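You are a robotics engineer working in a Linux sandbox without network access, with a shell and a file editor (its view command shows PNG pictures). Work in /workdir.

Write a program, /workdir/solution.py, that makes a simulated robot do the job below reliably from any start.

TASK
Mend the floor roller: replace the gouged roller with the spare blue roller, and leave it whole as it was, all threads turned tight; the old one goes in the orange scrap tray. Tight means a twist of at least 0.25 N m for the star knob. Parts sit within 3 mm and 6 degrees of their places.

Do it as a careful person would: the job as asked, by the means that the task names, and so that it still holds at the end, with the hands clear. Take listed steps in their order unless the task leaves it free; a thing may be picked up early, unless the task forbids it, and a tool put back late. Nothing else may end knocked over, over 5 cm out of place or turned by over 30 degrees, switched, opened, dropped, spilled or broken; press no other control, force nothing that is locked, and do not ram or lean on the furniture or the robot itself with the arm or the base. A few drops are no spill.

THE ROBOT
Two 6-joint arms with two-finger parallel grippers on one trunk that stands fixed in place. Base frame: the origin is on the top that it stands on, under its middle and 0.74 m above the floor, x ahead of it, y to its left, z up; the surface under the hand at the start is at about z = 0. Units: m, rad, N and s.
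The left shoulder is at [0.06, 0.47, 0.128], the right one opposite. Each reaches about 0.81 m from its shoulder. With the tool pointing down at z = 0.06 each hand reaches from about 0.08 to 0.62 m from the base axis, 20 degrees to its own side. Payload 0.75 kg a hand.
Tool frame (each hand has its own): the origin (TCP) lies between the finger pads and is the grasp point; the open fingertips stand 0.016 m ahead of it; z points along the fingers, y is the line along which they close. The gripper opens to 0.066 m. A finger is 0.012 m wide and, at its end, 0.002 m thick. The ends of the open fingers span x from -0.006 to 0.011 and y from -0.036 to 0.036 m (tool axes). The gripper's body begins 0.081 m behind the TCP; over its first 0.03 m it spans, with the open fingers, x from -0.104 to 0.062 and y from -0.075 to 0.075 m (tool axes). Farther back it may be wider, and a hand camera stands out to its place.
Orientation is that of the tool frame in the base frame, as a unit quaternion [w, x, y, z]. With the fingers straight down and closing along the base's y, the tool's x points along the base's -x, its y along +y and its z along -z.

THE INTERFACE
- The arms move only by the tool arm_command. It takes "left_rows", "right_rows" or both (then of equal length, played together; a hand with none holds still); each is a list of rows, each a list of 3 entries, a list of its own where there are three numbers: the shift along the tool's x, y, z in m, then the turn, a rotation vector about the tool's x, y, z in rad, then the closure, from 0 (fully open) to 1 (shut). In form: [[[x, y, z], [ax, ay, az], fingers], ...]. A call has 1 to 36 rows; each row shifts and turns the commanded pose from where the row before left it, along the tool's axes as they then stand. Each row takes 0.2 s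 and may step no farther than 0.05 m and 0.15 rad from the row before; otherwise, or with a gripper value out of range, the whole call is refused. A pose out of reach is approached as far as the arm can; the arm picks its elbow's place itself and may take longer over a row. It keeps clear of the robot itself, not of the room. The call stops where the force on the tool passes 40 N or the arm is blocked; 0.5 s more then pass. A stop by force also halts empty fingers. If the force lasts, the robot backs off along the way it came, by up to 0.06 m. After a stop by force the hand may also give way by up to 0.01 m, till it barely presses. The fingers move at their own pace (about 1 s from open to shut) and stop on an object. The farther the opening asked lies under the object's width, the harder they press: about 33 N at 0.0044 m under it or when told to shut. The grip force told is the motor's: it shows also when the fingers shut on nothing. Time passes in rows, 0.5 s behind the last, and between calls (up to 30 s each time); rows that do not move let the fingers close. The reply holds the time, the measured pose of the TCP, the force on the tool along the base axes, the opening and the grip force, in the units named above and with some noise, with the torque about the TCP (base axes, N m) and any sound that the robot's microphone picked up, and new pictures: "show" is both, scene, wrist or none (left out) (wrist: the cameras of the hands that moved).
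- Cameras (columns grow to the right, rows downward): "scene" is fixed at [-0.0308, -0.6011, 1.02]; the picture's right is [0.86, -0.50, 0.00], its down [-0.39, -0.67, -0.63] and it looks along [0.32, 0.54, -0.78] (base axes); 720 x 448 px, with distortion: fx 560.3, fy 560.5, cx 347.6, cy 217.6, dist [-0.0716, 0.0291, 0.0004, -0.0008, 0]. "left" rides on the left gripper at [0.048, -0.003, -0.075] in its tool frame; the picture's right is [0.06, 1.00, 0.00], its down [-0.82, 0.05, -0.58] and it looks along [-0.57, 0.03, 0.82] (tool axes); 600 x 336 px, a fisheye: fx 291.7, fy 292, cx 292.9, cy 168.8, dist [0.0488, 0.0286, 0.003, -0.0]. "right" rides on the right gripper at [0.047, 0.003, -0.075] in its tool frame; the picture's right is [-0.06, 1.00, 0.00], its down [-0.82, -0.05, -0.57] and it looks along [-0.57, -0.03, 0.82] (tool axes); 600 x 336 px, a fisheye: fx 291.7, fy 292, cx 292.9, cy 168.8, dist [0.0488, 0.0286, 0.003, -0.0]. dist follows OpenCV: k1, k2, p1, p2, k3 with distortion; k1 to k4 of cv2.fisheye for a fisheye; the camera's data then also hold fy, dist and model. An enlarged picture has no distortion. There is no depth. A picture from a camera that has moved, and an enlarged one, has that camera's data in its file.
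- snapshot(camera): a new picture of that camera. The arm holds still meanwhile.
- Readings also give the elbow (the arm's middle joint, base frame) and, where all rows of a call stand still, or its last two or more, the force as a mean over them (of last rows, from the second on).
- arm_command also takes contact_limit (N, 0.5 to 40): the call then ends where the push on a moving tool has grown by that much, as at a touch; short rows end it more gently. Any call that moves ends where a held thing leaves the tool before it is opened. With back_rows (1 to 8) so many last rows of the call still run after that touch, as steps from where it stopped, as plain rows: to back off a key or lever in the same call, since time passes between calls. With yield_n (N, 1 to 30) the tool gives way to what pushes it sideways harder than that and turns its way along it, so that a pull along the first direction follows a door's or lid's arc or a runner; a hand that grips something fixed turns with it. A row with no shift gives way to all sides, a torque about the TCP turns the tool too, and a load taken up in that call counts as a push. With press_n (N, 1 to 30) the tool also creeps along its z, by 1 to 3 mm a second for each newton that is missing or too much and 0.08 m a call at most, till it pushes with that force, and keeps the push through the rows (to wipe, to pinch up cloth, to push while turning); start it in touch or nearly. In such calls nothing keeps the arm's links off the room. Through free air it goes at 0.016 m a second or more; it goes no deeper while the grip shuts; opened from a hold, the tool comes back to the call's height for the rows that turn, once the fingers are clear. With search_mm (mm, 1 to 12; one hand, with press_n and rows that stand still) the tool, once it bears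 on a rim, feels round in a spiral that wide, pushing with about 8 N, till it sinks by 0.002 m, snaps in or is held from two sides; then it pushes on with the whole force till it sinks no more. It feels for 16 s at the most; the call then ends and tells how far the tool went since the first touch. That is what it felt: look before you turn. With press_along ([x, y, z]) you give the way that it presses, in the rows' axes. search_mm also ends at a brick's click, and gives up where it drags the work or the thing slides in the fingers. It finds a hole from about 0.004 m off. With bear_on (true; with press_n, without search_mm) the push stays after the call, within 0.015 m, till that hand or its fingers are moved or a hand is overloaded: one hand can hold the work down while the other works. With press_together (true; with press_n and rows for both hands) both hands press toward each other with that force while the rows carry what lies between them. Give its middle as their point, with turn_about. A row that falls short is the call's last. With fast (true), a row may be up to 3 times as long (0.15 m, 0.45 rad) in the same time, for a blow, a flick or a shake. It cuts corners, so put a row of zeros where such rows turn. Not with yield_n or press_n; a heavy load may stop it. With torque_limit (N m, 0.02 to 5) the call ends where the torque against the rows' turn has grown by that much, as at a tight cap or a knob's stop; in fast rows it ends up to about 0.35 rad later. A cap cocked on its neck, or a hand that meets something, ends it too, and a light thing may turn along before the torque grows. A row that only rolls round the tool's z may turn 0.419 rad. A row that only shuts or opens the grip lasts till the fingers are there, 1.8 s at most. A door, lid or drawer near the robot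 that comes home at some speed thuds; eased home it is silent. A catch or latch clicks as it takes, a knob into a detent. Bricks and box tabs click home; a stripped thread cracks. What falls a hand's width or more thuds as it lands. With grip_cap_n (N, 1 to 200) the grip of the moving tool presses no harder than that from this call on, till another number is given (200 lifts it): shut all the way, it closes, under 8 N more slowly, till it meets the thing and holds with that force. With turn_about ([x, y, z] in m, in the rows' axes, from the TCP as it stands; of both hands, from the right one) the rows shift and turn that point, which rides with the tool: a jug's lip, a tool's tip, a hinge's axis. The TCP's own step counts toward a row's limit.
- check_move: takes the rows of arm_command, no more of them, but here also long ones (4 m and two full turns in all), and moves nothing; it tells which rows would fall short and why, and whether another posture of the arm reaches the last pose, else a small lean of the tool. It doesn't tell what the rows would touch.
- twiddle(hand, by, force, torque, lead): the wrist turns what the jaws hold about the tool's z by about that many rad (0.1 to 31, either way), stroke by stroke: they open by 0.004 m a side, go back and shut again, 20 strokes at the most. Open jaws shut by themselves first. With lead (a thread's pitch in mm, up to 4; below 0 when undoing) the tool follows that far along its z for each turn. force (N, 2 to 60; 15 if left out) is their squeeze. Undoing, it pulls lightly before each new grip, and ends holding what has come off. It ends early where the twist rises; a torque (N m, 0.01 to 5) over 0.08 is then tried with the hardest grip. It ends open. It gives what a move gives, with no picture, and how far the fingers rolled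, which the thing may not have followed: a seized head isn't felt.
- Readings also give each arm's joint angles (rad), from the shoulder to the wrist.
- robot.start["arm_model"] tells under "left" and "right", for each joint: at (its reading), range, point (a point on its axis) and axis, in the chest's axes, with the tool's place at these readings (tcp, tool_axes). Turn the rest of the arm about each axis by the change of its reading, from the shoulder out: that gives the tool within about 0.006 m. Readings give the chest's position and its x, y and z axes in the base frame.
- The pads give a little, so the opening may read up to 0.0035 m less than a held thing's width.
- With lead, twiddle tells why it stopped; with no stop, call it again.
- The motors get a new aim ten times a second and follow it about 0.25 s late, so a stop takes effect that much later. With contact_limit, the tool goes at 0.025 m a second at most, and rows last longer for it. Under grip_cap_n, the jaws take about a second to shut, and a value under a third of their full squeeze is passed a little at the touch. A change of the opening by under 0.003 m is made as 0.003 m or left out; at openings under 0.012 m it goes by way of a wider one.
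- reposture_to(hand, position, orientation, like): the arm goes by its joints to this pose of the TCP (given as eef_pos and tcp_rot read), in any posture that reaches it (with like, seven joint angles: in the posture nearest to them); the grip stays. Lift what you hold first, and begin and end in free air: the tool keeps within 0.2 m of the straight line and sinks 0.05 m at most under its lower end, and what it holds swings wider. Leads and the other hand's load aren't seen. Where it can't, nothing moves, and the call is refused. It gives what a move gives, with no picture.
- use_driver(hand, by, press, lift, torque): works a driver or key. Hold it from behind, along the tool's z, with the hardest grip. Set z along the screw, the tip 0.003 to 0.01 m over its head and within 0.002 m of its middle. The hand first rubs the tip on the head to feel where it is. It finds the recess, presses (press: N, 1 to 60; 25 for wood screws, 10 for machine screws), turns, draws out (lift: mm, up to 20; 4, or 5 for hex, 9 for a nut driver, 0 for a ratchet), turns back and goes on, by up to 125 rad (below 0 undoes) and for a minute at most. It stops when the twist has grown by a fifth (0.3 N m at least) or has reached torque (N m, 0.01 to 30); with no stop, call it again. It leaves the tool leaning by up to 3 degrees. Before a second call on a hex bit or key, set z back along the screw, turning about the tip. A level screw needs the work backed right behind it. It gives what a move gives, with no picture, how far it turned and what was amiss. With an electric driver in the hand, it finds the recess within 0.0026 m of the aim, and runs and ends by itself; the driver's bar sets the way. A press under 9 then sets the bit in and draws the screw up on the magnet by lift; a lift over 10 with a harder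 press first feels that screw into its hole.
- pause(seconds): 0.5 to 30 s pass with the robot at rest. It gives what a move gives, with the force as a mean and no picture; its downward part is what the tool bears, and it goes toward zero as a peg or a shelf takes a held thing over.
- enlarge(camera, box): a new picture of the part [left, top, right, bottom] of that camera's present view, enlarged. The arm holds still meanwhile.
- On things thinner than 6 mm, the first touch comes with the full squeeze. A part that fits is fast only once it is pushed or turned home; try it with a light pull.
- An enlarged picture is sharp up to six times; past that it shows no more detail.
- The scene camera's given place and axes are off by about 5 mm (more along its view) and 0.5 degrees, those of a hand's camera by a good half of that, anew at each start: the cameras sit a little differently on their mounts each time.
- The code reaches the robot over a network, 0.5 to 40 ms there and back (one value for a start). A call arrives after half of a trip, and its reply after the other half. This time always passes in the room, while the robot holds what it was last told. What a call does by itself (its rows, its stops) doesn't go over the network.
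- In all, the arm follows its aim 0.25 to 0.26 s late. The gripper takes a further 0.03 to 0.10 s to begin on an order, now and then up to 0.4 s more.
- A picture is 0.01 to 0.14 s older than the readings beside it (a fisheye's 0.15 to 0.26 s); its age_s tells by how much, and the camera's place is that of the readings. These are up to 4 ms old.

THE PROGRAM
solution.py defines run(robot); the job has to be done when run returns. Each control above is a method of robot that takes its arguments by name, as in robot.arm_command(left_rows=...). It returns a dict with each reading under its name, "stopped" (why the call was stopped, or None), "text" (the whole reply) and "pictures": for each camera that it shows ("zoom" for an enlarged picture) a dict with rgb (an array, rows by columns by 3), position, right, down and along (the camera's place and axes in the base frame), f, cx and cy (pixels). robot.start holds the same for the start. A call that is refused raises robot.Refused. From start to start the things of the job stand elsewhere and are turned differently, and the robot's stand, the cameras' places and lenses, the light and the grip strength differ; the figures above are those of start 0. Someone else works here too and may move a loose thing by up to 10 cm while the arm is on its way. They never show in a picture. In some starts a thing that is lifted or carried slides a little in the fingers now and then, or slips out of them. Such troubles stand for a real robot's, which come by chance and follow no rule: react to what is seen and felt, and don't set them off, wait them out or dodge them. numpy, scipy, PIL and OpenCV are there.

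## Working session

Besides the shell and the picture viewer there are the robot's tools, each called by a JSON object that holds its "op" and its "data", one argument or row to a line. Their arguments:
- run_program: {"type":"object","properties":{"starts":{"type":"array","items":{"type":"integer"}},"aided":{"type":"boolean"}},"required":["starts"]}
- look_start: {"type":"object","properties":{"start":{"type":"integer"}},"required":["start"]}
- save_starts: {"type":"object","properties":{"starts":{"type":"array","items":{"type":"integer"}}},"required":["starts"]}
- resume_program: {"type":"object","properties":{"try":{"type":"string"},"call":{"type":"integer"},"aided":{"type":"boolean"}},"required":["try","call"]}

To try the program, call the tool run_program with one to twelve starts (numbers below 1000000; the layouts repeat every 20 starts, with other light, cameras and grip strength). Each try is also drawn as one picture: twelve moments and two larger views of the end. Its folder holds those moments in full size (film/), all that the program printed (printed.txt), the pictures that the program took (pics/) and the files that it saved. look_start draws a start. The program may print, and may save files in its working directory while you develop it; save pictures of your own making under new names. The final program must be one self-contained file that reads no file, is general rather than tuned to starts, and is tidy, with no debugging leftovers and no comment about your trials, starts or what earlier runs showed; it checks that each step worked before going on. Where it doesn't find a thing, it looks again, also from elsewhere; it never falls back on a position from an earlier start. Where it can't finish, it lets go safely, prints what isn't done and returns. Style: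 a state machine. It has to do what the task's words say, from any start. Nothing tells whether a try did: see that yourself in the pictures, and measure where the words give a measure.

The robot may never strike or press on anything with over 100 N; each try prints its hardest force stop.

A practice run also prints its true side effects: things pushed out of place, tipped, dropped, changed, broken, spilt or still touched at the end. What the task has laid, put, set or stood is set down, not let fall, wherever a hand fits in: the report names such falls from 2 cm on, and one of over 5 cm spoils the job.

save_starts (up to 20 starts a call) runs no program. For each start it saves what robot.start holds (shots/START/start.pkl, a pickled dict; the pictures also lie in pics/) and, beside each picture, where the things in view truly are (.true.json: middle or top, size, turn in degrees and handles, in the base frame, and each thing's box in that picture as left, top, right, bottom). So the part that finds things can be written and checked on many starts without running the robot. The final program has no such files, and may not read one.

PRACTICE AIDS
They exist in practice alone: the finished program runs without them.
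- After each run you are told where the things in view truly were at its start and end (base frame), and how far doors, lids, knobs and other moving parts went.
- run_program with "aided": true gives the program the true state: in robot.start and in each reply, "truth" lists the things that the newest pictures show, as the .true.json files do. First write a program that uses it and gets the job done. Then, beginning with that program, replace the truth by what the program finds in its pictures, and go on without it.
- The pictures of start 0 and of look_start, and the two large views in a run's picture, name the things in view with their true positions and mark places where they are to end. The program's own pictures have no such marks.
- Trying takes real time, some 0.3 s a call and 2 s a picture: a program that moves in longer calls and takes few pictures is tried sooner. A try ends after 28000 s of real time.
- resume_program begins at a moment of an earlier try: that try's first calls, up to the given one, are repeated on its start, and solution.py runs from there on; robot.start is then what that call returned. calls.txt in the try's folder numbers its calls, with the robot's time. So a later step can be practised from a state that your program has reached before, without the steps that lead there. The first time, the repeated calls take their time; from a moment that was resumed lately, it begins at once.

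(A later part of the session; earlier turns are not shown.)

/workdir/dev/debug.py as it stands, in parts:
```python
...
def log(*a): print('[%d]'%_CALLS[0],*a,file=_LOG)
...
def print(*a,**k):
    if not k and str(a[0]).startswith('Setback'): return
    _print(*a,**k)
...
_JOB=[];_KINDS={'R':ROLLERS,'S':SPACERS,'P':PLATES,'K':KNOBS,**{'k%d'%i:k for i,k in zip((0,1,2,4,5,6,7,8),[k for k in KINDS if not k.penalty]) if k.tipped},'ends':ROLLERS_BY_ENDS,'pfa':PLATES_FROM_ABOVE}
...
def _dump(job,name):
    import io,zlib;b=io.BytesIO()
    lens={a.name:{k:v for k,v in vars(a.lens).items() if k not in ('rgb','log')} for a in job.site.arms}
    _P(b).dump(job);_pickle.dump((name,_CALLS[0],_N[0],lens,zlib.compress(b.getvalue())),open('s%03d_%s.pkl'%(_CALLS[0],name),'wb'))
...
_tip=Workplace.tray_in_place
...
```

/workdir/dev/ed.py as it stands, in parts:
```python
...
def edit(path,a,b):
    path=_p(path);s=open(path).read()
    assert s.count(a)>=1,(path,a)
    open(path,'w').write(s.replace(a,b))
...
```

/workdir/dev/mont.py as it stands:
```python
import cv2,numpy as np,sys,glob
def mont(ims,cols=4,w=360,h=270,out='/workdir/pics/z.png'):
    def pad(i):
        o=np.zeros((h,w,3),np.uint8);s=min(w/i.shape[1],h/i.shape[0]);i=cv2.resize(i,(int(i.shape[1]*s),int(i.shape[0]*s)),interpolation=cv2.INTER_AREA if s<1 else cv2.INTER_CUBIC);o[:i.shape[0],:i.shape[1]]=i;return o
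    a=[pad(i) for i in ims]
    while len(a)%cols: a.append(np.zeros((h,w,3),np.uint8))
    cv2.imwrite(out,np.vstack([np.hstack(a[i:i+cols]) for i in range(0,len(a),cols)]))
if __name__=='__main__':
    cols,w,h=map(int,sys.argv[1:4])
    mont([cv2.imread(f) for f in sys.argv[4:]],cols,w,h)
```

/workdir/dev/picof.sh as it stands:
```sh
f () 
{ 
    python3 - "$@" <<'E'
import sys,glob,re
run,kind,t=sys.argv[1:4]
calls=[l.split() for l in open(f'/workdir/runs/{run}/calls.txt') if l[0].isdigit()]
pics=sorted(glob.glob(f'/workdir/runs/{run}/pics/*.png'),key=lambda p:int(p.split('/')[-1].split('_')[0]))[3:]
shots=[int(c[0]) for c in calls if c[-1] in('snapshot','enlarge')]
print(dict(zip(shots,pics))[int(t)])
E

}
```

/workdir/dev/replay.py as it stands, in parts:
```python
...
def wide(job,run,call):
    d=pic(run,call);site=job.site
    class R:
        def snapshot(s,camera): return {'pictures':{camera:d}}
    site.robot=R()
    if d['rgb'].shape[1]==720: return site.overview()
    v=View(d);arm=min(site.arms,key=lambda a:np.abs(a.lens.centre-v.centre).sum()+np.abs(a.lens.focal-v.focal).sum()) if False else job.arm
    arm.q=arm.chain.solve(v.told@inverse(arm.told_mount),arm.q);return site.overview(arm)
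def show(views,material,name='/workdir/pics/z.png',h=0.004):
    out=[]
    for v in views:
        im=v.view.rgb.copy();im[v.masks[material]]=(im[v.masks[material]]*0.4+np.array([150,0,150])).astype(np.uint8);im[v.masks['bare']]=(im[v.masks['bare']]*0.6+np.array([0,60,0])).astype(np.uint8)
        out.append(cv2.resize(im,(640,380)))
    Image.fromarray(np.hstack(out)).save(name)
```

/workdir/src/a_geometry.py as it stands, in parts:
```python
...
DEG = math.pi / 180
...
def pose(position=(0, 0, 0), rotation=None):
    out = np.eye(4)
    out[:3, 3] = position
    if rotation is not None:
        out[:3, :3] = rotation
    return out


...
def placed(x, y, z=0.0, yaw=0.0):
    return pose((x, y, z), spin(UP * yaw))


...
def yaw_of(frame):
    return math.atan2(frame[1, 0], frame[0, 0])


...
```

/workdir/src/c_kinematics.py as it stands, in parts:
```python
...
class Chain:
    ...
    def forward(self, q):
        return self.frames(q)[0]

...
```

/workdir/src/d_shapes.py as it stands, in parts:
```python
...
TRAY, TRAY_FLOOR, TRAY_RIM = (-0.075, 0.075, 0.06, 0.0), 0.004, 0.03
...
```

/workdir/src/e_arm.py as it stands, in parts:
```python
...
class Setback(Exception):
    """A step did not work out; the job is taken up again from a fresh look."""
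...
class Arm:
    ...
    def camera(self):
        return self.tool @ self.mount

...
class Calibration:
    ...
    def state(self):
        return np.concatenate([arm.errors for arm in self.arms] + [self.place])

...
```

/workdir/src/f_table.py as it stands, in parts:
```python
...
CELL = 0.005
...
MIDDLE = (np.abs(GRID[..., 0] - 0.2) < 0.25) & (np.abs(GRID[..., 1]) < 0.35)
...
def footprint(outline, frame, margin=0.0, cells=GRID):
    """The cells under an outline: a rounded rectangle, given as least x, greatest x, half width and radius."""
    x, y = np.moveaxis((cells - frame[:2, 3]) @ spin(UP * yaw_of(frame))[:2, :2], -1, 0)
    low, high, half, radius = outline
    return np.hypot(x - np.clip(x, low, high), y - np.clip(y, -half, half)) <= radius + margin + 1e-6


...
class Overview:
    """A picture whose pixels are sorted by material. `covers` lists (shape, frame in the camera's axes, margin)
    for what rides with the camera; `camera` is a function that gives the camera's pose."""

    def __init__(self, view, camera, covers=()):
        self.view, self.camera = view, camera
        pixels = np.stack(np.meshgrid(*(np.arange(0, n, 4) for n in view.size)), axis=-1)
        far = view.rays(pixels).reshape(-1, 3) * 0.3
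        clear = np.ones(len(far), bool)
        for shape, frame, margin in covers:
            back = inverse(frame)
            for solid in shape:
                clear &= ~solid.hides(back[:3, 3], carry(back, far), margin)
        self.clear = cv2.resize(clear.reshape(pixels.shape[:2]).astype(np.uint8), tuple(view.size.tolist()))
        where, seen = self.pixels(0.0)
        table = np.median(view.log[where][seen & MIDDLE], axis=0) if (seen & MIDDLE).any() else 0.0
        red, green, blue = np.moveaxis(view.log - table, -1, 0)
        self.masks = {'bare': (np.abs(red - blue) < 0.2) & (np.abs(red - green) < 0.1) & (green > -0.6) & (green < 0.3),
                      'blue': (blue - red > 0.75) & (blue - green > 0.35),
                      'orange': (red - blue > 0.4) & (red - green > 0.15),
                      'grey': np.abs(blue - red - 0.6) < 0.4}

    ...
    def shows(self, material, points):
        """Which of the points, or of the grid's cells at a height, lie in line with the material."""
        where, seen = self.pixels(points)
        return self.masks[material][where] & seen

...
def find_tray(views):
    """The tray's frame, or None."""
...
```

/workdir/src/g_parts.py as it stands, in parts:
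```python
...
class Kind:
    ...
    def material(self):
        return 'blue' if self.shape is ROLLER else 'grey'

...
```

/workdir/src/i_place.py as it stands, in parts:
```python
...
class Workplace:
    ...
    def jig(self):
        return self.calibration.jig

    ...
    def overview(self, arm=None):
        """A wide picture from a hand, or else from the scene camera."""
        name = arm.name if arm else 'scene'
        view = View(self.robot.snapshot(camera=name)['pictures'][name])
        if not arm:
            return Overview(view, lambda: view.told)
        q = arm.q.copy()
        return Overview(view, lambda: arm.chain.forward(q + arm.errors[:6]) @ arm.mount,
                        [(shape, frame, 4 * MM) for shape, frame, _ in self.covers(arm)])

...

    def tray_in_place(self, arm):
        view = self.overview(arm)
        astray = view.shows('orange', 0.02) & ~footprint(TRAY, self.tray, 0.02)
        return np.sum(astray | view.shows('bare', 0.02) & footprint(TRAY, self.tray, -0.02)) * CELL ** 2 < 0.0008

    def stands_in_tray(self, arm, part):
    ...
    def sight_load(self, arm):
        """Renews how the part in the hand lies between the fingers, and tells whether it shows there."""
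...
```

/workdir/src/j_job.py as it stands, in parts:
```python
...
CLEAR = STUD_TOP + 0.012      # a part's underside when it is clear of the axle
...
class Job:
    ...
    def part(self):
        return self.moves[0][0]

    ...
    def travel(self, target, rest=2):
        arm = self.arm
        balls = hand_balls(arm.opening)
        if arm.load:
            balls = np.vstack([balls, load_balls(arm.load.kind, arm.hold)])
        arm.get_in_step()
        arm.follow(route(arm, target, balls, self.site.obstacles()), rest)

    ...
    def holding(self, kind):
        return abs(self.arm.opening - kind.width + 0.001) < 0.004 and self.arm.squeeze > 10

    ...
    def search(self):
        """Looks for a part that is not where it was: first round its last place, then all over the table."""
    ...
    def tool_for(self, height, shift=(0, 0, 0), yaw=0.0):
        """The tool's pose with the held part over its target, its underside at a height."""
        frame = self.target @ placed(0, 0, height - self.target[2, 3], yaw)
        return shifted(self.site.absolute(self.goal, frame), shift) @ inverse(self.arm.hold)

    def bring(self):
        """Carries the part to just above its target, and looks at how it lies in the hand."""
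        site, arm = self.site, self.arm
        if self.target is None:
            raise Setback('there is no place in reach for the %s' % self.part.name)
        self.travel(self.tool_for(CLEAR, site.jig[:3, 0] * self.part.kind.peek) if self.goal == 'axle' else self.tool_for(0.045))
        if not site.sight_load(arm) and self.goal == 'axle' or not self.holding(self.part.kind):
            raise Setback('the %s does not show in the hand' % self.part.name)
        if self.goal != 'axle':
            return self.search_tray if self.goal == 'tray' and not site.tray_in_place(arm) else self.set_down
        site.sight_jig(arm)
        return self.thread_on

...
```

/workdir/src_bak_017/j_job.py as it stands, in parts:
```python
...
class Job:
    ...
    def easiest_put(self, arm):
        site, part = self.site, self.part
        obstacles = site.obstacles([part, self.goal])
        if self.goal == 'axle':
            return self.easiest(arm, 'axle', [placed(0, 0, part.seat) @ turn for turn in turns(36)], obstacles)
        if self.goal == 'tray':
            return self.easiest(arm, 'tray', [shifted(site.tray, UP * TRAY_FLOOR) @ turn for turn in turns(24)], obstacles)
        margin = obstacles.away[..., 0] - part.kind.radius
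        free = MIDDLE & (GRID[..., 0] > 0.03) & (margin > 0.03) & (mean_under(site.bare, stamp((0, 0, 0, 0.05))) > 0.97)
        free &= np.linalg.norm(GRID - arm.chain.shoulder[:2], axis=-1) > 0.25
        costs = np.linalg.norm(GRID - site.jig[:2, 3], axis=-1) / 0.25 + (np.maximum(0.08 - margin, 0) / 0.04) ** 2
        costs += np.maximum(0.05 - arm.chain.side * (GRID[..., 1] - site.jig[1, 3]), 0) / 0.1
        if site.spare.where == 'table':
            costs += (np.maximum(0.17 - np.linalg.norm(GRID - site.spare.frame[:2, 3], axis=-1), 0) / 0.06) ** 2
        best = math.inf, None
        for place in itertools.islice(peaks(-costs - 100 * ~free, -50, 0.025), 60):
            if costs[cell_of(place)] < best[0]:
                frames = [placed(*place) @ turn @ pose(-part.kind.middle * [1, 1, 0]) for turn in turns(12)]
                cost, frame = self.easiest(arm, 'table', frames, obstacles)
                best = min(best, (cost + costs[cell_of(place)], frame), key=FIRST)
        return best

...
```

View /workdir/runs/025_start16/film.png

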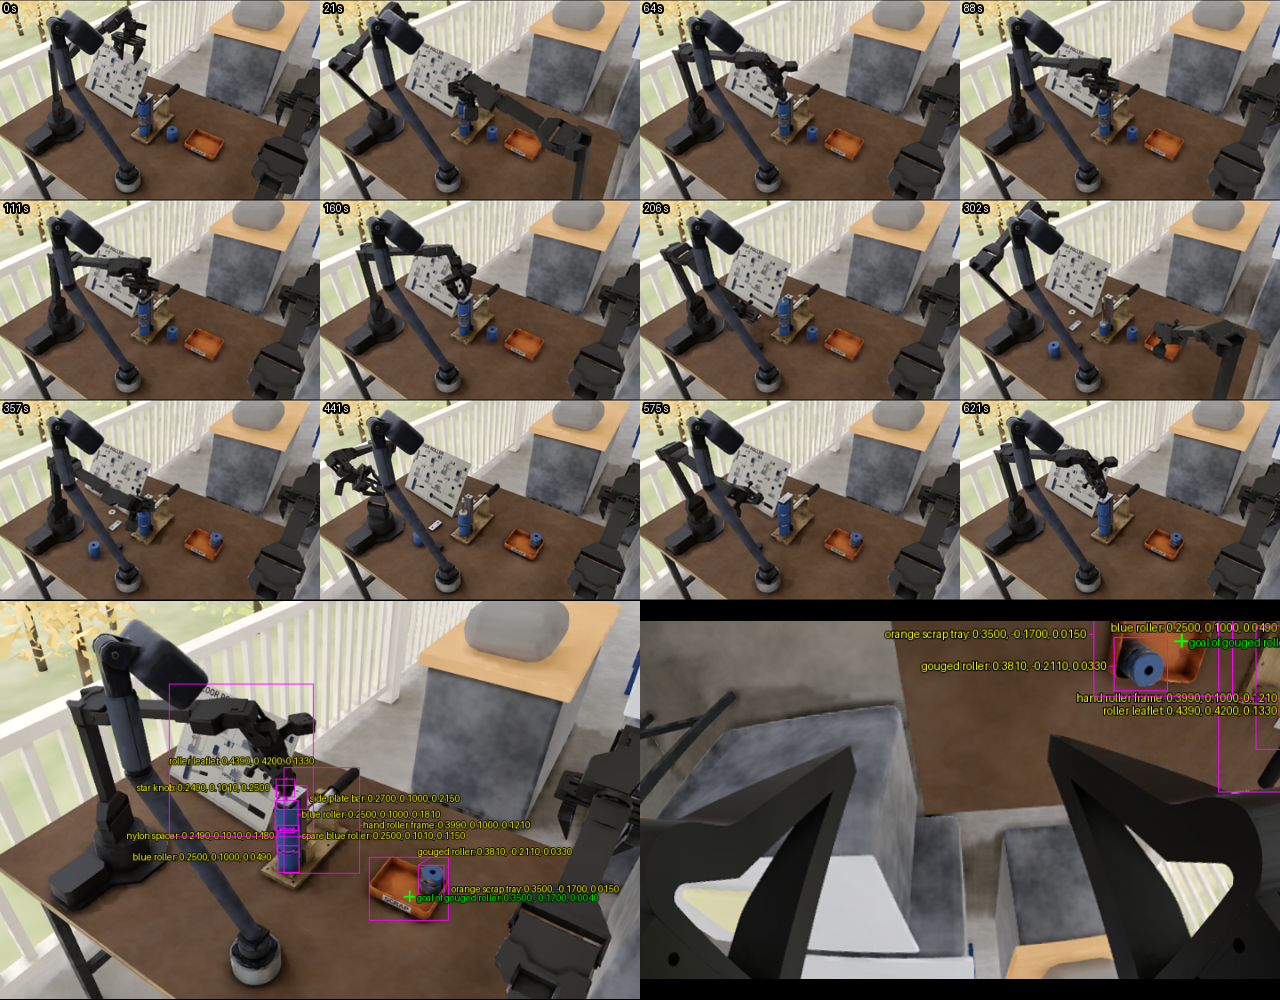

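```bash
cd /workdir && ls runs/025_*/*tray*.pkl 2>/dev/null | head; cat dev/debug.py | head -230
```

```text
runs/025_start11/s148_tray.pkl
runs/025_start11/s169_stray.pkl
runs/025_start11/s211_stray.pkl
runs/025_start11/s246_stray.pkl
runs/025_start11/s283_stray.pkl
runs/025_start14/s146_tray.pkl
runs/025_start14/s164_tray.pkl
runs/025_start14/s185_stray.pkl
runs/025_start14/s232_stray.pkl
runs/025_start14/s266_stray.pkl


# ---- development hooks
import pickle as _pickle, time as _time
_LIMIT=3000;_T0=_time.time();_LOG=open('log.txt','w',buffering=1);_N=[0];_TRUTH={};_CALLS=[0];_INJECT=[];_QUIET=[]
np.set_printoptions(suppress=True,linewidth=220,precision=4)
def log(*a): print('[%d]'%_CALLS[0],*a,file=_LOG)
_print=print
def print(*a,**k):
    if not k and str(a[0]).startswith('Setback'): return
    _print(*a,**k)
class _Spy:
    def __init__(s,r): s._r=r;s.start=r.start;s.Refused=r.Refused
    def __getattr__(s,k):
        f=getattr(s._r,k)
        def g(**kw):
            _CALLS[0]+=1
            if _time.time()-_T0>_LIMIT or _CALLS[0]>1500: raise RuntimeError('dev watchdog')
            cut=None
            if k=='arm_command' and _INJECT:
                key=next(x for x in kw if x.endswith('_rows'));rows=kw[key];cut=int(_INJECT.pop()*(len(rows)-3))
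                kw[key]=rows[:cut]+[[a,b,max(0,1-(_JOB[0].arm.opening+0.012)/OPEN)] for a,b,c in rows[cut:cut+4]]
            r=f(**kw)
            if cut is not None: r=dict(r);r['stopped']='injected drop at row %d of %d'%(cut,len(rows))
            if 'truth' in r and _JOB and _JOB[0].moves and _JOB[0].part.where=='unknown':
                n={'side plate':'side plate bar','outer roller':'blue roller','spacer':'nylon spacer','spare roller':'spare blue roller'}.get(_JOB[0].part.name,_JOB[0].part.name)
                for t in r['truth']:
                    if t['name']==n and not (abs(t['centre'][2]-(0.049 if 'roller' in n else 0.082))<0.002 and t['tilt']<3): log('   TRUTH',{a:b for a,b in t.items() if a not in ('box','handles')})
            if 'truth' in r: _TRUTH.update({(t['name'],round(t['centre'][2],2) if t['name'] in ('blue roller','spacer') else 0):t for t in r['truth']})
            extra=[l for l in r['text'].split('\n') if not l.startswith(('left_','right_','chest','t:','left joints','right joints')) and 'times; it has' not in l]
            if extra or r['stopped']: log('   reply',k,r.get('t'),r['stopped'],extra)
            return r
        return g
def _draw(view,items,gamma=0.7):
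    im=np.ascontiguousarray((255*(view.rgb[:,:,::-1]/255.)**gamma).astype(np.uint8))
    for shape,frame,others in items:
        o=Outline(view,shape,frame,others)
        if len(o.points)==0: continue
        px,n,_=o.lay(frame);off,st=o.match(px,n,1.2)
        for p,d,s in zip(px,off,st):
            cv2.circle(im,tuple(int(round(v*16)) for v in p),16,(0,255,0) if abs(d)<1.2 and s>0.4 else (0,0,255),-1,cv2.LINE_AA,4)
    return im
_locate=locate
def locate(view,shape,prior,covariance,others=(),**kw):
    f=_locate(view,shape,prior,covariance,others,**kw);_N[0]+=1
    if _QUIET and covariance[0,0]+covariance[1,1]+covariance[2,2]>1e-4: return f
    name=next((k for k,v in globals().items() if v is shape),'fingers' if len(shape)==4 else 'jig')
    d=difference(prior,f.frame)
    log('   fit',_N[0],name,'score %.2f n %d'%(f.score,f.count),'moved',(d[:3]*1e3).round(1),(d[3:]/DEG).round(1))
    im=_draw(view,[(shape,f.frame,others)]);cv2.putText(im,'%d c%d %s %.2f'%(_N[0],_CALLS[0],name,f.score),(5,20),0,0.7,(0,255,255),2)
    cv2.imwrite('fit%03d.jpg'%_N[0],im,[1,85])
    return f
def rep(a,tag='',target=None,point=(0,0,0)):
    T=a.tool;s=''
    if target is not None: s='miss %s %s'%(((carry(T,point)-carry(target,point))*1e3).round(1),(spin_vector(T[:3,:3]@target[:3,:3].T)/DEG).round(1))
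    log(tag,a.name,'t',a.reply['t'],'tcp',(T[:3,3]*1e3).round(1),s,'lead',((a.aim-a.q)*1e3).round(0),'F',a.force,'M',a.moment,'w %.1f g %.0f'%(a.opening*1e3,a.squeeze))
_play=Arm.play
def _p(a,aims,rest=0,**o):
    r=_play(a,aims,rest,**o)
    last=[x for x in aims if not np.isscalar(x)]
    import sys;f=sys._getframe(1)
    while f and not isinstance(f.f_locals.get('self'),Job): f=f.f_back
    T=a.tool;W=getattr(a,'_want',None);s=''
    if W is not None and last:
        W=a.chain.forward(W+a.offsets);s='miss %s %s'%(((T[:3,3]-W[:3,3])*1e3).round(1),(spin_vector(T[:3,:3]@W[:3,:3].T)/DEG).round(1))
    if a.load and _JOB: s+=' held %s'%((inverse(_JOB[0].site.jig)@T@a.hold)[:3,3]*1e3).round(1)
    log(' ',f.f_code.co_name if f else '',a.name[0],len(aims),'t %.0f'%a.reply['t'],(T[:3,3]*1e3).round(0),s,'lead',((a.aim-a.q)*1e3).round(0),'F',a.force.round(0),'Mz',a.moment[2],'t6 %.2f'%(-a.moment@T[:3,2]),'w %.1f g %.0f'%(a.opening*1e3,a.squeeze))
    return r
Arm.play=_p
_FL=open('fric.txt','w',buffering=1)
_learn=Friction.learn
def _l(f,q,way,laden,lead):
    import sys;a=sys._getframe(1).f_locals['self']
    print(f.chain.side,int(laden),_CALLS[0],len(sys._getframe(1).f_locals['postures']),*q.round(4),*way.astype(int),*(lead*1e3).round(2),*((lead-f.lead(q,way,laden))*1e3).round(2),*((a.q-a._want)*1e3).round(2),file=_FL)
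    _learn(f,q,way,laden,lead)
Friction.learn=_l
_gis=Arm.get_in_step
def _g(a):
    q,t,l=a.q.copy(),a.reply['t'],a.aim-a.q;was=a.in_step;_gis(a)
    log('   sync',was,'dt %.1f'%(a.reply['t']-t),'moved',((a.q-q)*1e3).round(0),a.reply['stopped'])
Arm.get_in_step=_g
_upd=Calibration.update
def _u(c,arm,predict,fit,floor):
    frame,sl=c.slopes(predict);s=difference(frame,fit.frame)
    log('   chi2 %.0f'%(s@np.linalg.solve(sl@c.covariance@sl.T+np.linalg.inv(fit.information+np.eye(6))+floor,s)));_upd(c,arm,predict,fit,floor)
Calibration.update=_u
_drive=Arm.drive
def _d(a,postures,rest=0,**o):
    a._want=([x for x in postures if not np.isscalar(x)] or [None])[-1]
    return _drive(a,postures,rest,**o)
Arm.drive=_d
_JOB=[];_KINDS={'R':ROLLERS,'S':SPACERS,'P':PLATES,'K':KNOBS,**{'k%d'%i:k for i,k in zip((0,1,2,4,5,6,7,8),[k for k in KINDS if not k.penalty]) if k.tipped},'ends':ROLLERS_BY_ENDS,'pfa':PLATES_FROM_ABOVE}
class _P(_pickle.Pickler):
    def persistent_id(s,o):
        if isinstance(o,_Spy): return 'robot'
        if isinstance(o,Kind): return next(k for k,v in _KINDS.items() if v is o)
        if isinstance(o,View): return 'lens'+next(a.name for a in _JOB[0].site.arms if a.lens is o)
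        if isinstance(o,type) and globals().get(o.__name__) is o and o.__name__[0].isupper(): return 'cls'+o.__name__
        if isinstance(o,dict) and 'text' in o and 't' in o: return 'reply'
def _dump(job,name):
    import io,zlib;b=io.BytesIO()
    lens={a.name:{k:v for k,v in vars(a.lens).items() if k not in ('rgb','log')} for a in job.site.arms}
    _P(b).dump(job);_pickle.dump((name,_CALLS[0],_N[0],lens,zlib.compress(b.getvalue())),open('s%03d_%s.pkl'%(_CALLS[0],name),'wb'))
def _load(blob,robot):
    import io,zlib
    name,_CALLS[0],_N[0],lens,z=_pickle.loads(blob)
    class U(_pickle.Unpickler):
        def persistent_load(s,k):
            if k=='robot': return robot
            if k=='reply': return robot.start
            if k.startswith('cls'): return globals()[k[3:]]
            if k.startswith('lens'): v=View.__new__(View);vars(v).update(lens[k[4:]]);return v
            return _KINDS[k]
    job=U(io.BytesIO(zlib.decompress(z))).load();vars(job).setdefault('failed',[]);return job,name
def _wrap(name):
    f=getattr(Job,name)
    def g(job):
        if name in ('check','search_axle','plan','bring','find','grasp','thread_on','screw','recover','search','start_thread','tighten'):
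            try: _dump(job,name)
            except Exception as e: log('dump failed',repr(e))
        if _time.time()-_T0>_LIMIT: raise RuntimeError('dev watchdog')
        log('==',name,*([job.part.name,'->',job.goal] if job.moves else []),job.arm.name,'t %.0f'%max(a.reply.get('t',0) for a in job.site.arms),'cpu %.0f'%_time.process_time())
        if _STOP and _STOP(job,name): print('dev stop at',name);return None
        if name=='bring' and _DROP and _DROP(job): _INJECT.append(_RNG.random())
        try: r=f(job)
        except Exception as e: log('   !!',repr(e));raise
        if name in ('survey',): log('   jig',job.site.calibration.place,'tray',job.site.tray[:2,3],'spare',job.site.spare.frame[:2,3],'err',[(a.errors[:6]/DEG).round(1) for a in job.site.arms])
        if name=='plan' and job.moves: log('   take',job.part.frame[:3,3],'%.0f'%(yaw_of(job.part.frame)/DEG),'put',job.target[:3,3],'%.0f'%(yaw_of(job.target)/DEG),job.arm.name,'tipped',job.part.kind.tipped,'ends'*(job.part.kind is ROLLERS_BY_ENDS))
        if job.arm.load and name in ('bring','grasp'): d=difference(inverse(job.part.kind.grasps[0]),job.arm.hold);log('   hold',(d[:3]*1e3).round(1),(d[3:]/DEG).round(1))
        return r
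    g.__name__=name;setattr(Job,name,g)
for _n in 'begin survey search plan find grasp lift bring set_down thread_on release check unscrew start_thread screw tighten recover finish give_up search_axle search_tray'.split():
    if hasattr(Job,_n): _wrap(_n)
_seated=Workplace.fit_on_axle
def _ss(site,arm,part,*a,**k):
    sc,r=_seated(site,arm,part,*a,**k)
    log('   seated',part.name,'%.2f'%sc,(r[:3,3]*1e3).round(1),'tilt',(r[:2,2]/DEG).round(1),'yaw %.0f'%(yaw_of(r)/DEG))
    return sc,r
Workplace.fit_on_axle=_ss
_DROP=globals().get('_DROP');_RNG=np.random.default_rng()
_stray=Workplace.sight_stray
def _st(site,arm,part,place):
    _dump(_JOB[0],'stray');_QUIET.append(1)
    try: r=_stray(site,arm,part,place)
    finally: _QUIET.pop()
    log('   stray at',place,r,*([part.frame[:3,3],'%.0f'%(yaw_of(part.frame)/DEG),'tipped',part.kind.tipped] if r else []));return r
Workplace.sight_stray=_st
_ml=Workplace.marked_like
def _m(site,arm,view,part,frame):
    side=np.vstack([ring(0.025,z) for z in np.linspace(0.01,0.05,9)]);f=inverse(arm.camera)@frame
    side=side[np.sum(unit(inverse(f)[:3,3]-side)*unit(side*[1,1,0]),axis=1)>0.2]
    if len(side): r,_,b=view.sample(view.project(carry(f,side))).T;log('   caught: side',len(side),'clean %.2f'%np.mean(b-r>0.2))
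    return _ml(site,arm,view,part,frame)
Workplace.marked_like=_m
_cl=Workplace.coloured_like
def _c(site,wide,part,kind,frame):
    inner=(carry(frame@kind.lie,kind.corners)+carry(frame,kind.middle))/2;w,seen=wide.pixels(inner);L=wide.view.log
    tw,ts=wide.pixels(0.0);d=np.median(L[w],axis=0)-np.median(L[tw][ts&MIDDLE],axis=0)
    log('   colour',part.name,kind.tipped,'share %.2f seen %.2f b-r %.2f'%(wide.shows(kind.material,inner).mean(),seen.mean(),d[2]-d[0]))
    return _cl(site,wide,part,kind,frame)
Workplace.coloured_like=_c
_tip=Workplace.tray_in_place
def _t(site,arm):
    _dump(_JOB[0],'tray');r=_tip(site,arm);site.overview();log('   tray in place',r);return r
Workplace.tray_in_place=_t
_sit=Workplace.stands_in_tray
def _s2(site,arm,part):
    view, round_it = site.overview(arm), carry(part.frame, ring(part.kind.radius + 0.01, 0))
    log('   in tray: orange',view.shows('orange', round_it).sum(),'bare',view.shows('bare', round_it).sum());return _sit(site,arm,part)
Workplace.stands_in_tray=_s2
_caught=Workplace.sight_caught
def _ca(site,arm,part):
    r=_caught(site,arm,part)
    if r: log('   caught',(part.frame[:3,3]*1e3).round(0),'lean %.0f'%(np.hypot(*part.frame[:2,2])/DEG))
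    return r
Workplace.sight_caught=_ca
_STOP=globals().get('_STOP');_RESUME=globals().get('_RESUME')
def run(robot):
    t=_time.time();robot=_Spy(robot)
    try:
        if _RESUME:
            import base64;job,name=_load(base64.b64decode(_RESUME),robot)
        else: job,name=Job(robot),'begin'
        _JOB[:]=[job];job.run(getattr(job,name))
    except Exception as e:
        import traceback; log(traceback.format_exc()); print('CRASH',repr(e)[:200],[(f.name,f.lineno) for f in traceback.extract_tb(e.__traceback__)][-3:])
    finally: print('real %.0f s, calls %d'%(_time.time()-t,_CALLS[0]))
```

```bash
cd /workdir && cat dev/replay.py dev/moved.py dev/build.sh dev/mk.sh; cat dev/st.py
```

```text
# replay.py RUN CALL : replays sight_stray from the pickle at CALL with the pictures of the next two calls
from st import *
import json,subprocess,re
from PIL import Image
def pic(run,call):
    p=subprocess.run(['bash','-c','cd /workdir; . dev/picof.sh; f %s x %d'%(run,call)],capture_output=True,text=True).stdout.strip()
    d=json.load(open(p[:-4]+'.json'));d['rgb']=np.array(Image.open(p).convert('RGB'));return d
def replay(run,call,verbose=True):
    job=state('/workdir/runs/%s/s%03d_stray.pkl'%(run,call));site=job.site
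    L=open('/workdir/runs/%s/log.txt'%run).read()
    m=re.search(r'\[(%d|%d)\]\s+stray at \[(.*?)\] (\w+)'%(call+1,call+2),L);place=np.array(m[2].split(),float)
    class R:
        def snapshot(s,camera): return {'pictures':{camera:pic(run,call+1)}}
        def enlarge(s,camera,box): return {'pictures':{'zoom':pic(run,call+2)}}
    site.robot=R()
    fr=Workplace.fit_resting
    def spy(s,arm,view,part,kind,frame,doubt):
        sc,f=fr(s,arm,view,part,kind,frame,doubt)
        if verbose and sc>0.35: print('   t%d'%kind.tipped,doubt,'%.2f'%sc,(carry(f,kind.middle*[1,1,0])*1e3).round(0),'yaw %.0f'%(yaw_of(f)/DEG),'vacant',s.vacant()[cell_of(carry(f,kind.middle))])
        return sc,f
    Workplace.fit_resting=spy
    try: r=G['_stray'](site,job.arm,job.part,place)
    finally: Workplace.fit_resting=fr
    print(run,call,job.part.name,place,'was',m[3],'now',r,*([(job.part.frame[:3,3]*1e3).round(0),job.part.kind.tipped] if r else []))
    return job,r
if __name__=='__main__':
    for c in sys.argv[2:]: job,_=replay(sys.argv[1],int(c))
    print([(p.name,p.where,(p.frame[:3,3]*1e3).round(0)) for p in job.site.parts if p.where in('table','tray')],job.site.tray[:2,3])
def wide(job,run,call):
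    d=pic(run,call);site=job.site
    class R:
        def snapshot(s,camera): return {'pictures':{camera:d}}
    site.robot=R()
    if d['rgb'].shape[1]==720: return site.overview()
    v=View(d);arm=min(site.arms,key=lambda a:np.abs(a.lens.centre-v.centre).sum()+np.abs(a.lens.focal-v.focal).sum()) if False else job.arm
    arm.q=arm.chain.solve(v.told@inverse(arm.told_mount),arm.q);return site.overview(arm)
def show(views,material,name='/workdir/pics/z.png',h=0.004):
    out=[]
    for v in views:
        im=v.view.rgb.copy();im[v.masks[material]]=(im[v.masks[material]]*0.4+np.array([150,0,150])).astype(np.uint8);im[v.masks['bare']]=(im[v.masks['bare']]*0.6+np.array([0,60,0])).astype(np.uint8)
        out.append(cv2.resize(im,(640,380)))
    Image.fromarray(np.hstack(out)).save(name)
_STOP=lambda job,name: name=='start_thread'
_MOVED=[];_plan0=Job.plan
def _shift(site,frame,radius,without):
    away=site.obstacles(without).away[...,0]
    for _ in range(200):
        d=_RNG.uniform(0.006,0.03) if _RNG.random()<0.3 else _RNG.uniform(0.03,0.1);a=_RNG.uniform(0,6.28)
        new=shifted(frame@placed(0,0,0,_RNG.normal()*0.3),(d*math.cos(a),d*math.sin(a),0))
        if away[cell_of(new[:2,3])]>radius+0.015 and new[0,3]>0.05: return new
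    return frame
def plan(job):
    site,part=job.site,job.part;key=(part.name,job.goal)
    if key not in _MOVED and not job.given_up:
        _MOVED.append(key)
        if job.goal=='tray':
            old,site.tray=site.tray,None;site.tray=_shift(site,old,0.085,[])
            site.bare|=footprint(TRAY,old,0.02);site.bare&=~footprint(TRAY,site.tray,0.01)
            log('MOVED tray true',(old[:2,3]*1e3).round(0),'thought',(site.tray[:2,3]*1e3).round(0))
        elif job.goal=='axle' and part.where=='table':
            old=part.frame;part.frame=_shift(site,old,part.kind.radius+0.01,[part])
            log('MOVED',part.name,'true',(old[:2,3]*1e3).round(0),'thought',(part.frame[:2,3]*1e3).round(0))
    return _plan0(job)
Job.plan=plan
#!/bin/bash
# build.sh [extra main file] : dev build ; build.sh final : clean build
cd /workdir
if [ "$1" = final ]; then cat src/*.py > solution.py
elif [ -n "$1" ]; then cat src/*.py "$@" dev/debug.py > solution.py
else cat src/*.py dev/debug.py > solution.py; fi
python3 -m py_compile solution.py && wc -l solution.py
#!/bin/bash
# mk.sh [stop-expression of job,name] [resume pickle]
cd /workdir; : > /tmp/extra.py
[ -n "$1" ] && echo "_STOP=lambda job,name: $1" >> /tmp/extra.py
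[ -n "$2" ] && echo "_RESUME='$(base64 -w0 $2)'" >> /tmp/extra.py
dev/build.sh /tmp/extra.py
# load a dumped job offline: job=state('runs/X/sNNN_name.pkl')
import sys,os,pickle;sys.path.insert(0,'/workdir/dev')
from tools import *
G=load();G['__name__']='sol'
_cwd=os.getcwd();os.makedirs('/tmp/w',exist_ok=True);os.chdir('/tmp/w');exec(open('/workdir/dev/debug.py').read(),G);os.chdir(_cwd)
G['locate']=G['_locate']
globals().update({k:v for k,v in G.items() if not k.startswith('__')})
class Rb:
    start={'t':0};Refused=KeyError
def state(path):
    job,name=G['_load'](open(path,'rb').read(),Rb());G['_JOB'][:]=[job];return job
```

```bash
cd /workdir && cat > dev/trayeval.py <<'E'
from replay import *
import glob
ims=[]
for p in sorted(glob.glob('/workdir/runs/025_*/s*_tray.pkl')):
    run=p.split('/')[-2];call=int(p.split('/')[-1][1:4]);job=state(p);site=job.site
    L=open('/workdir/runs/%s/log.txt'%run).read();true=np.array(re.search(r'MOVED tray true \[(.*?)\]',L)[1].split(),float)
    hand=wide(job,run,call+1);scene=wide(job,run,call+2)
    def area(view,tray):
        astray=view.shows('orange',0.02)&~footprint(TRAY,tray,0.02)&footprint(TRAY,tray,0.12)
        return (astray.sum()*CELL**2*1e4).round(1),((view.shows('bare',0.02)&footprint(TRAY,tray,-0.02)).sum()*CELL**2*1e4).round(1)
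    T=placed(*true/1e3,0,yaw_of(site.tray));f=find_tray([hand,scene])
    print(run,call,'off',(site.tray[:2,3]*1e3-true).round(0),'hand',area(hand,site.tray),'scene',area(scene,site.tray),'| at true',area(hand,T),area(scene,T),'| found',None if f is None else (f[:2,3]*1e3-true).round(0),None if f is None else round(yaw_of(f)/DEG))
    show([hand,scene],'orange','/tmp/w/t%d.png'%len(ims));ims.append('/tmp/w/t%d.png'%len(ims))
print(' '.join(ims))
E
dev/py dev/trayeval.py; python3 dev/mont.py 2 640 190 /tmp/w/t?.png
```

```text
025_start11 148 off [ -3. -26.] hand (np.float64(0.0), np.float64(0.0)) scene (np.float64(11.8), np.float64(0.0)) | at true (np.float64(0.0), np.float64(0.0)) (np.float64(2.0), np.float64(0.0)) | found None None
025_start14 146 off [-43.  -9.] hand (np.float64(34.5), np.float64(0.0)) scene (np.float64(18.5), np.float64(0.0)) | at true (np.float64(0.0), np.float64(0.0)) (np.float64(3.0), np.float64(0.0)) | found [-1. -8.] 82
025_start14 164 off [ 1. -4.] hand (np.float64(0.0), np.float64(0.0)) scene (np.float64(2.5), np.float64(0.0)) | at true (np.float64(0.0), np.float64(0.0)) (np.float64(2.5), np.float64(0.0)) | found [-8. -9.] 82
025_start16 151 off [ 24. -38.] hand (np.float64(2.2), np.float64(0.0)) scene (np.float64(29.2), np.float64(0.0)) | at true (np.float64(0.0), np.float64(0.0)) (np.float64(0.0), np.float64(0.0)) | found [-2. 11.] 98
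025_start18 152 off [10.  0.] hand (np.float64(0.0), np.float64(0.0)) scene (np.float64(4.2), np.float64(0.0)) | at true (np.float64(0.0), np.float64(0.0)) (np.float64(1.2), np.float64(0.0)) | found [-1.  3.] 98
025_start2 151 off [ 18. -54.] hand (np.float64(0.0), np.float64(0.0)) scene (np.float64(4.2), np.float64(0.0)) | at true (np.float64(3.0), np.float64(0.0)) (np.float64(2.5), np.float64(0.0)) | found None None
025_start2 171 off [-1.  2.] hand (np.float64(0.0), np.float64(0.0)) scene (np.float64(0.0), np.float64(0.0)) | at true (np.float64(0.0), np.float64(0.0)) (np.float64(0.0), np.float64(0.0)) | found [-1.  2.] 45
025_start3 151 off [25.  8.] hand (np.float64(0.2), np.float64(0.0)) scene (np.float64(19.2), np.float64(0.0)) | at true (np.float64(0.0), np.float64(0.0)) (np.float64(17.3), np.float64(0.0)) | found [10. -5.] 7
025_start8 152 off [-7.  4.] hand (np.float64(0.0), np.float64(0.0)) scene (np.float64(0.0), np.float64(0.0)) | at true (np.float64(0.0), np.float64(0.0)) (np.float64(0.5), np.float64(0.0)) | found [-4. 22.] 98
025_start9 163 off [ -4. -24.] hand (np.float64(0.0), np.float64(0.0)) scene (np.float64(50.2), np.float64(0.0)) | at true (np.float64(0.0), np.float64(0.0)) (np.float64(32.0), np.float64(0.0)) | found [-3.  4.] 98
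/tmp/w/t0.png /tmp/w/t1.png /tmp/w/t2.png /tmp/w/t3.png /tmp/w/t4.png /tmp/w/t5.png /tmp/w/t6.png /tmp/w/t7.png /tmp/w/t8.png /tmp/w/t9.png
```

View /workdir/pics/z.png

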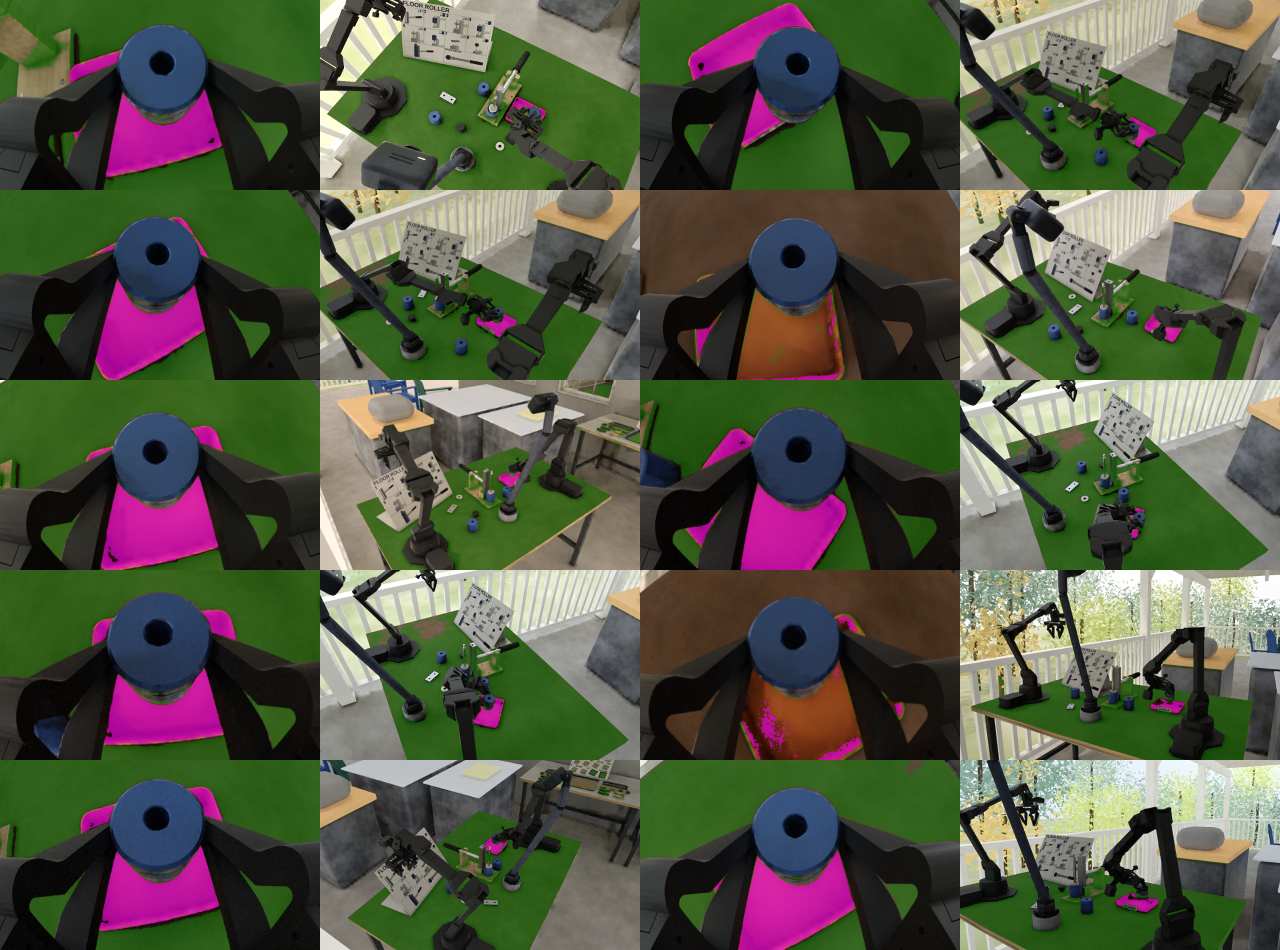

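```bash
cd /workdir && cp -r src src_bak_025 && cat > /tmp/e.py <<'E'
from ed import *
edit('f_table','''    """A picture whose pixels are sorted by material. `covers` lists (shape, frame in the camera's axes, margin)
    for what rides with the camera; `camera` is a function that gives the camera's pose."""

    def __init__(self, view, camera, covers=()):''','''    """A picture whose pixels are sorted by material, by how they differ from the cells `plain` of the table.

    `camera` is a function that gives the camera's pose; `covers` lists (shape, frame in the camera's axes, margin)
    for what rides with the camera."""

    def __init__(self, view, camera, plain, covers=()):''')
edit('f_table','''        table = np.median(view.log[where][seen & MIDDLE], axis=0) if (seen & MIDDLE).any() else 0.0
''','''        table = np.median(view.log[where][seen & plain], axis=0) if (seen & plain).any() else 0.0
''')
edit('h_room','''        if not arm:
            return Overview(view, lambda: view.told)
        q = arm.q.copy()
        return Overview(view, lambda: arm.chain.forward(q + arm.errors[:6]) @ arm.mount,
''','''        plain = MIDDLE & self.bare if self.bare.any() else MIDDLE
        if not arm:
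            return Overview(view, lambda: view.told, plain)
        q = arm.q.copy()
        return Overview(view, lambda: arm.chain.forward(q + arm.errors[:6]) @ arm.mount, plain,
''')
edit('h_room','''    def tray_in_place(self, arm):
        view = self.overview(arm)
        astray = view.shows('orange', 0.02) & ~footprint(TRAY, self.tray, 0.02)
        return np.sum(astray | view.shows('bare', 0.02) & footprint(TRAY, self.tray, -0.02)) * CELL ** 2 < 0.0008
''','''    def tray_in_place(self, arm):
        tray = find_tray([self.overview(arm)])
        return tray is not None and np.linalg.norm(tray[:2, 3] - self.tray[:2, 3]) < 0.025
''')
edit('j_job','''        self.travel(self.tool_for(CLEAR, site.jig[:3, 0] * self.part.kind.peek) if self.goal == 'axle' else self.tool_for(0.045))
        if not site.sight_load(arm) and self.goal == 'axle' or not self.holding(self.part.kind):
            raise Setback('the %s does not show in the hand' % self.part.name)
        if self.goal != 'axle':
            return self.search_tray if self.goal == 'tray' and not site.tray_in_place(arm) else self.set_down
''','''        if self.goal == 'tray':
            self.travel(self.tool_for(0.16, self.target[:3, 0] * 0.02))
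            if not site.tray_in_place(arm):
                return self.search_tray
        peek = site.jig[:3, 0] * self.part.kind.peek
        self.travel(self.tool_for(CLEAR, peek) if self.goal == 'axle' else self.tool_for(0.045))
        if not site.sight_load(arm) and self.goal == 'axle' or not self.holding(self.part.kind):
            raise Setback('the %s does not show in the hand' % self.part.name)
        if self.goal != 'axle':
            return self.set_down
''')
E
dev/py /tmp/e.py; cat dev/ed.py | head -20
python3 - <<'E'
s=open('/workdir/dev/debug.py').read()
s=s.replace("""    _dump(_JOB[0],'tray');r=_tip(site,arm);site.overview();log('   tray in place',r);return r""","""    _dump(_JOB[0],'tray');r=_tip(site,arm);t=_LAST_TRAY[0];log('   tray in place',r,None if t is None else ((t[:2,3]-site.tray[:2,3])*1e3).round(0));return r
_LAST_TRAY=[None];_ft=find_tray
def find_tray(views): _LAST_TRAY[0]=_ft(views);return _LAST_TRAY[0]""")
open('/workdir/dev/debug.py','w').write(s)
E
cat > dev/unused.py <<'E'
import ast,re,collections
s=''.join(open(f).read() for f in sorted(__import__('glob').glob('/workdir/src/*.py')))
t=ast.parse(s);names=set()
for n in ast.walk(t):
    if isinstance(n,(ast.FunctionDef,ast.ClassDef)): names.add(n.name)
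    if isinstance(n,ast.Name) and isinstance(n.ctx,ast.Store): names.add(n.id)
    if isinstance(n,ast.Attribute) and isinstance(n.ctx,ast.Store): names.add(n.attr)
    if isinstance(n,ast.arg): names.add(n.arg)
    if isinstance(n,ast.alias): names.add((n.asname or n.name).split('.')[0])
loads=collections.Counter()
for n in ast.walk(t):
    if isinstance(n,ast.Name) and isinstance(n.ctx,ast.Load): loads[n.id]+=1
    if isinstance(n,ast.Attribute) and isinstance(n.ctx,ast.Load): loads[n.attr]+=1
print('never loaded:',sorted(n for n in names if not loads[n] and not n.startswith('__')))
for f in ast.walk(t):
    if isinstance(f,ast.FunctionDef):
        st={n.id for n in ast.walk(f) if isinstance(n,ast.Name) and isinstance(n.ctx,ast.Store)}|{a.arg for a in f.args.args}
        ld={n.id for n in ast.walk(f) if isinstance(n,ast.Name) and isinstance(n.ctx,ast.Load)}
        u=st-ld-{'_','self'}
        if u: print('unused in',f.name,u)
for f in sorted(__import__('glob').glob('/workdir/src/*.py')):
    for i,l in enumerate(open(f),1):
        if len(l)>121: print(f.split('/')[-1],i,len(l)-1,l.strip()[:60])
E
python3 dev/unused.py
```

```text
# edit('j_job', old, new) ; between('j_job', from_text, to_text, new)   (names without a slash are src/NAME.py)
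def _p(path): return '/workdir/'+(path if '/' in path else 'src/%s.py'%path)
def edit(path,a,b):
    path=_p(path);s=open(path).read()
    assert s.count(a)>=1,(path,a)
    open(path,'w').write(s.replace(a,b))
def between(path,a,b,new):
    path=_p(path);s=open(path).read();i=s.index(a);j=s.index(b,i) if b else len(s)
    open(path,'w').write(s[:i]+new+s[j:])
never loaded: ['_', 'least_squares']
unused in hides {'eye', 'grow'}
unused in release {'site'}
b_vision.py 18 125 Rotation.from_matrix(np.column_stack([picture[k] for k in ('
b_vision.py 187 122 by_shift = np.stack([(self.view.project(seen + tiny * axis) 
b_vision.py 276 122 moved = ((pixels.astype(np.float32).ravel() + (draws @ root.
d_shapes.py 31 125 KNOB = [Solid(np.vstack([knob_ring(0.0114, 0.0027), knob_rin
d_shapes.py 53 124 end = np.vstack([block((0.0086, -0.0011), (0, 0.0027), (0.01
f_table.py 81 126 return np.any([obstacles.away[..., level][cell_of(GRID + (ey
f_table.py 92 122 stamp((0, 0, 0, 0.02))) for heights in ((0.025, 0.05, 0.075)
f_table.py 120 128 score += np.maximum(mean_under(shown, inner) - 2 * mean_unde
h_room.py 7 125 finger = [(0.004, 0.003, 0.008, 0.008), (0.001, 0.008, -0.01
h_room.py 81 128 if min(map(arm.chain.room, postures[1:-1]), default=1) < min
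i_place.py 12 121 JIG_EXTENT = np.vstack([block((-0.045, 0.2), (-0.05, 0.05), 
i_place.py 100 121 return out + [(arm.load.kind.shape, back @ arm.hold @ arm.lo
i_place.py 191 131 fit = max((locate(view, kind.shape, prior @ placed(0, 0, 0, 
i_place.py 199 133 score, found = self.fit_part(arm, view, part, kind, frame, s
i_place.py 249 122 score, frame, kind = max((rate(kind, frame, 0.003) for _, fr
i_place.py 264 127 covariance = spread([shift, shift, shift + MM * (part is sel
i_place.py 281 134 if score > FOUND and np.linalg.norm(found[:2, 3]) < 0.012 an
i_place.py 292 125 spread([3 * MM, 0.7 * MM, 3 * MM], [0.7 * DEG, 4 * DEG, DEG 
j_job.py 171 121 steps += [placed(0, 0, CLEAR - frames[0][2, 3], yaw) for yaw
j_job.py 181 124 cost += 4 * sum(np.all(np.abs(difference(poses[0], tool)) < 
j_job.py 340 129 self.travel(self.tool_for(CLEAR, site.jig[:3, 0] * self.part
j_job.py 403 123 """Lowers the part past an edge, and tells whether it went; 
j_job.py 477 126 if len(gives) == 1 and height > knob.seat + 0.003 or gives[-
j_job.py 566 121 return self.search_axle if part.where in ('axle', 'unknown')
j_job.py 583 123 print('Not done: %s.' % '; '.join('putting the %s %s' % (par
j_job.py 591 124 arm.drive(climb(arm, pose((*arm.tool[:2, 3], 0), arm.tool[:3Traceback (most recent call last):
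  File "/tmp/e.py", line 14, in <module>
    edit('h_room','''        if not arm:
    ~~~~^^^^^^^^^^^^^^^^^^^^^^^^^^^^^^^^
                return Overview(view, lambda: view.told)
                ^^^^^^^^^^^^^^^^^^^^^^^^^^^^^^^^^^^^^^^^
    ...<6 lines>...
            return Overview(view, lambda: arm.chain.forward(q + arm.errors[:6]) @ arm.mount, plain,
            ^^^^^^^^^^^^^^^^^^^^^^^^^^^^^^^^^^^^^^^^^^^^^^^^^^^^^^^^^^^^^^^^^^^^^^^^^^^^^^^^^^^^^^^
    ''')
    ^^^^
  File "/workdir/dev/ed.py", line 5, in edit
    assert s.count(a)>=1,(path,a)
           ^^^^^^^^^^^^^
AssertionError: ('/workdir/src/h_room.py', '        if not arm:\n            return Overview(view, lambda: view.told)\n        q = arm.q.copy()\n        return Overview(view, lambda: arm.chain.forward(q + arm.errors[:6]) @ arm.mount,\n')
```

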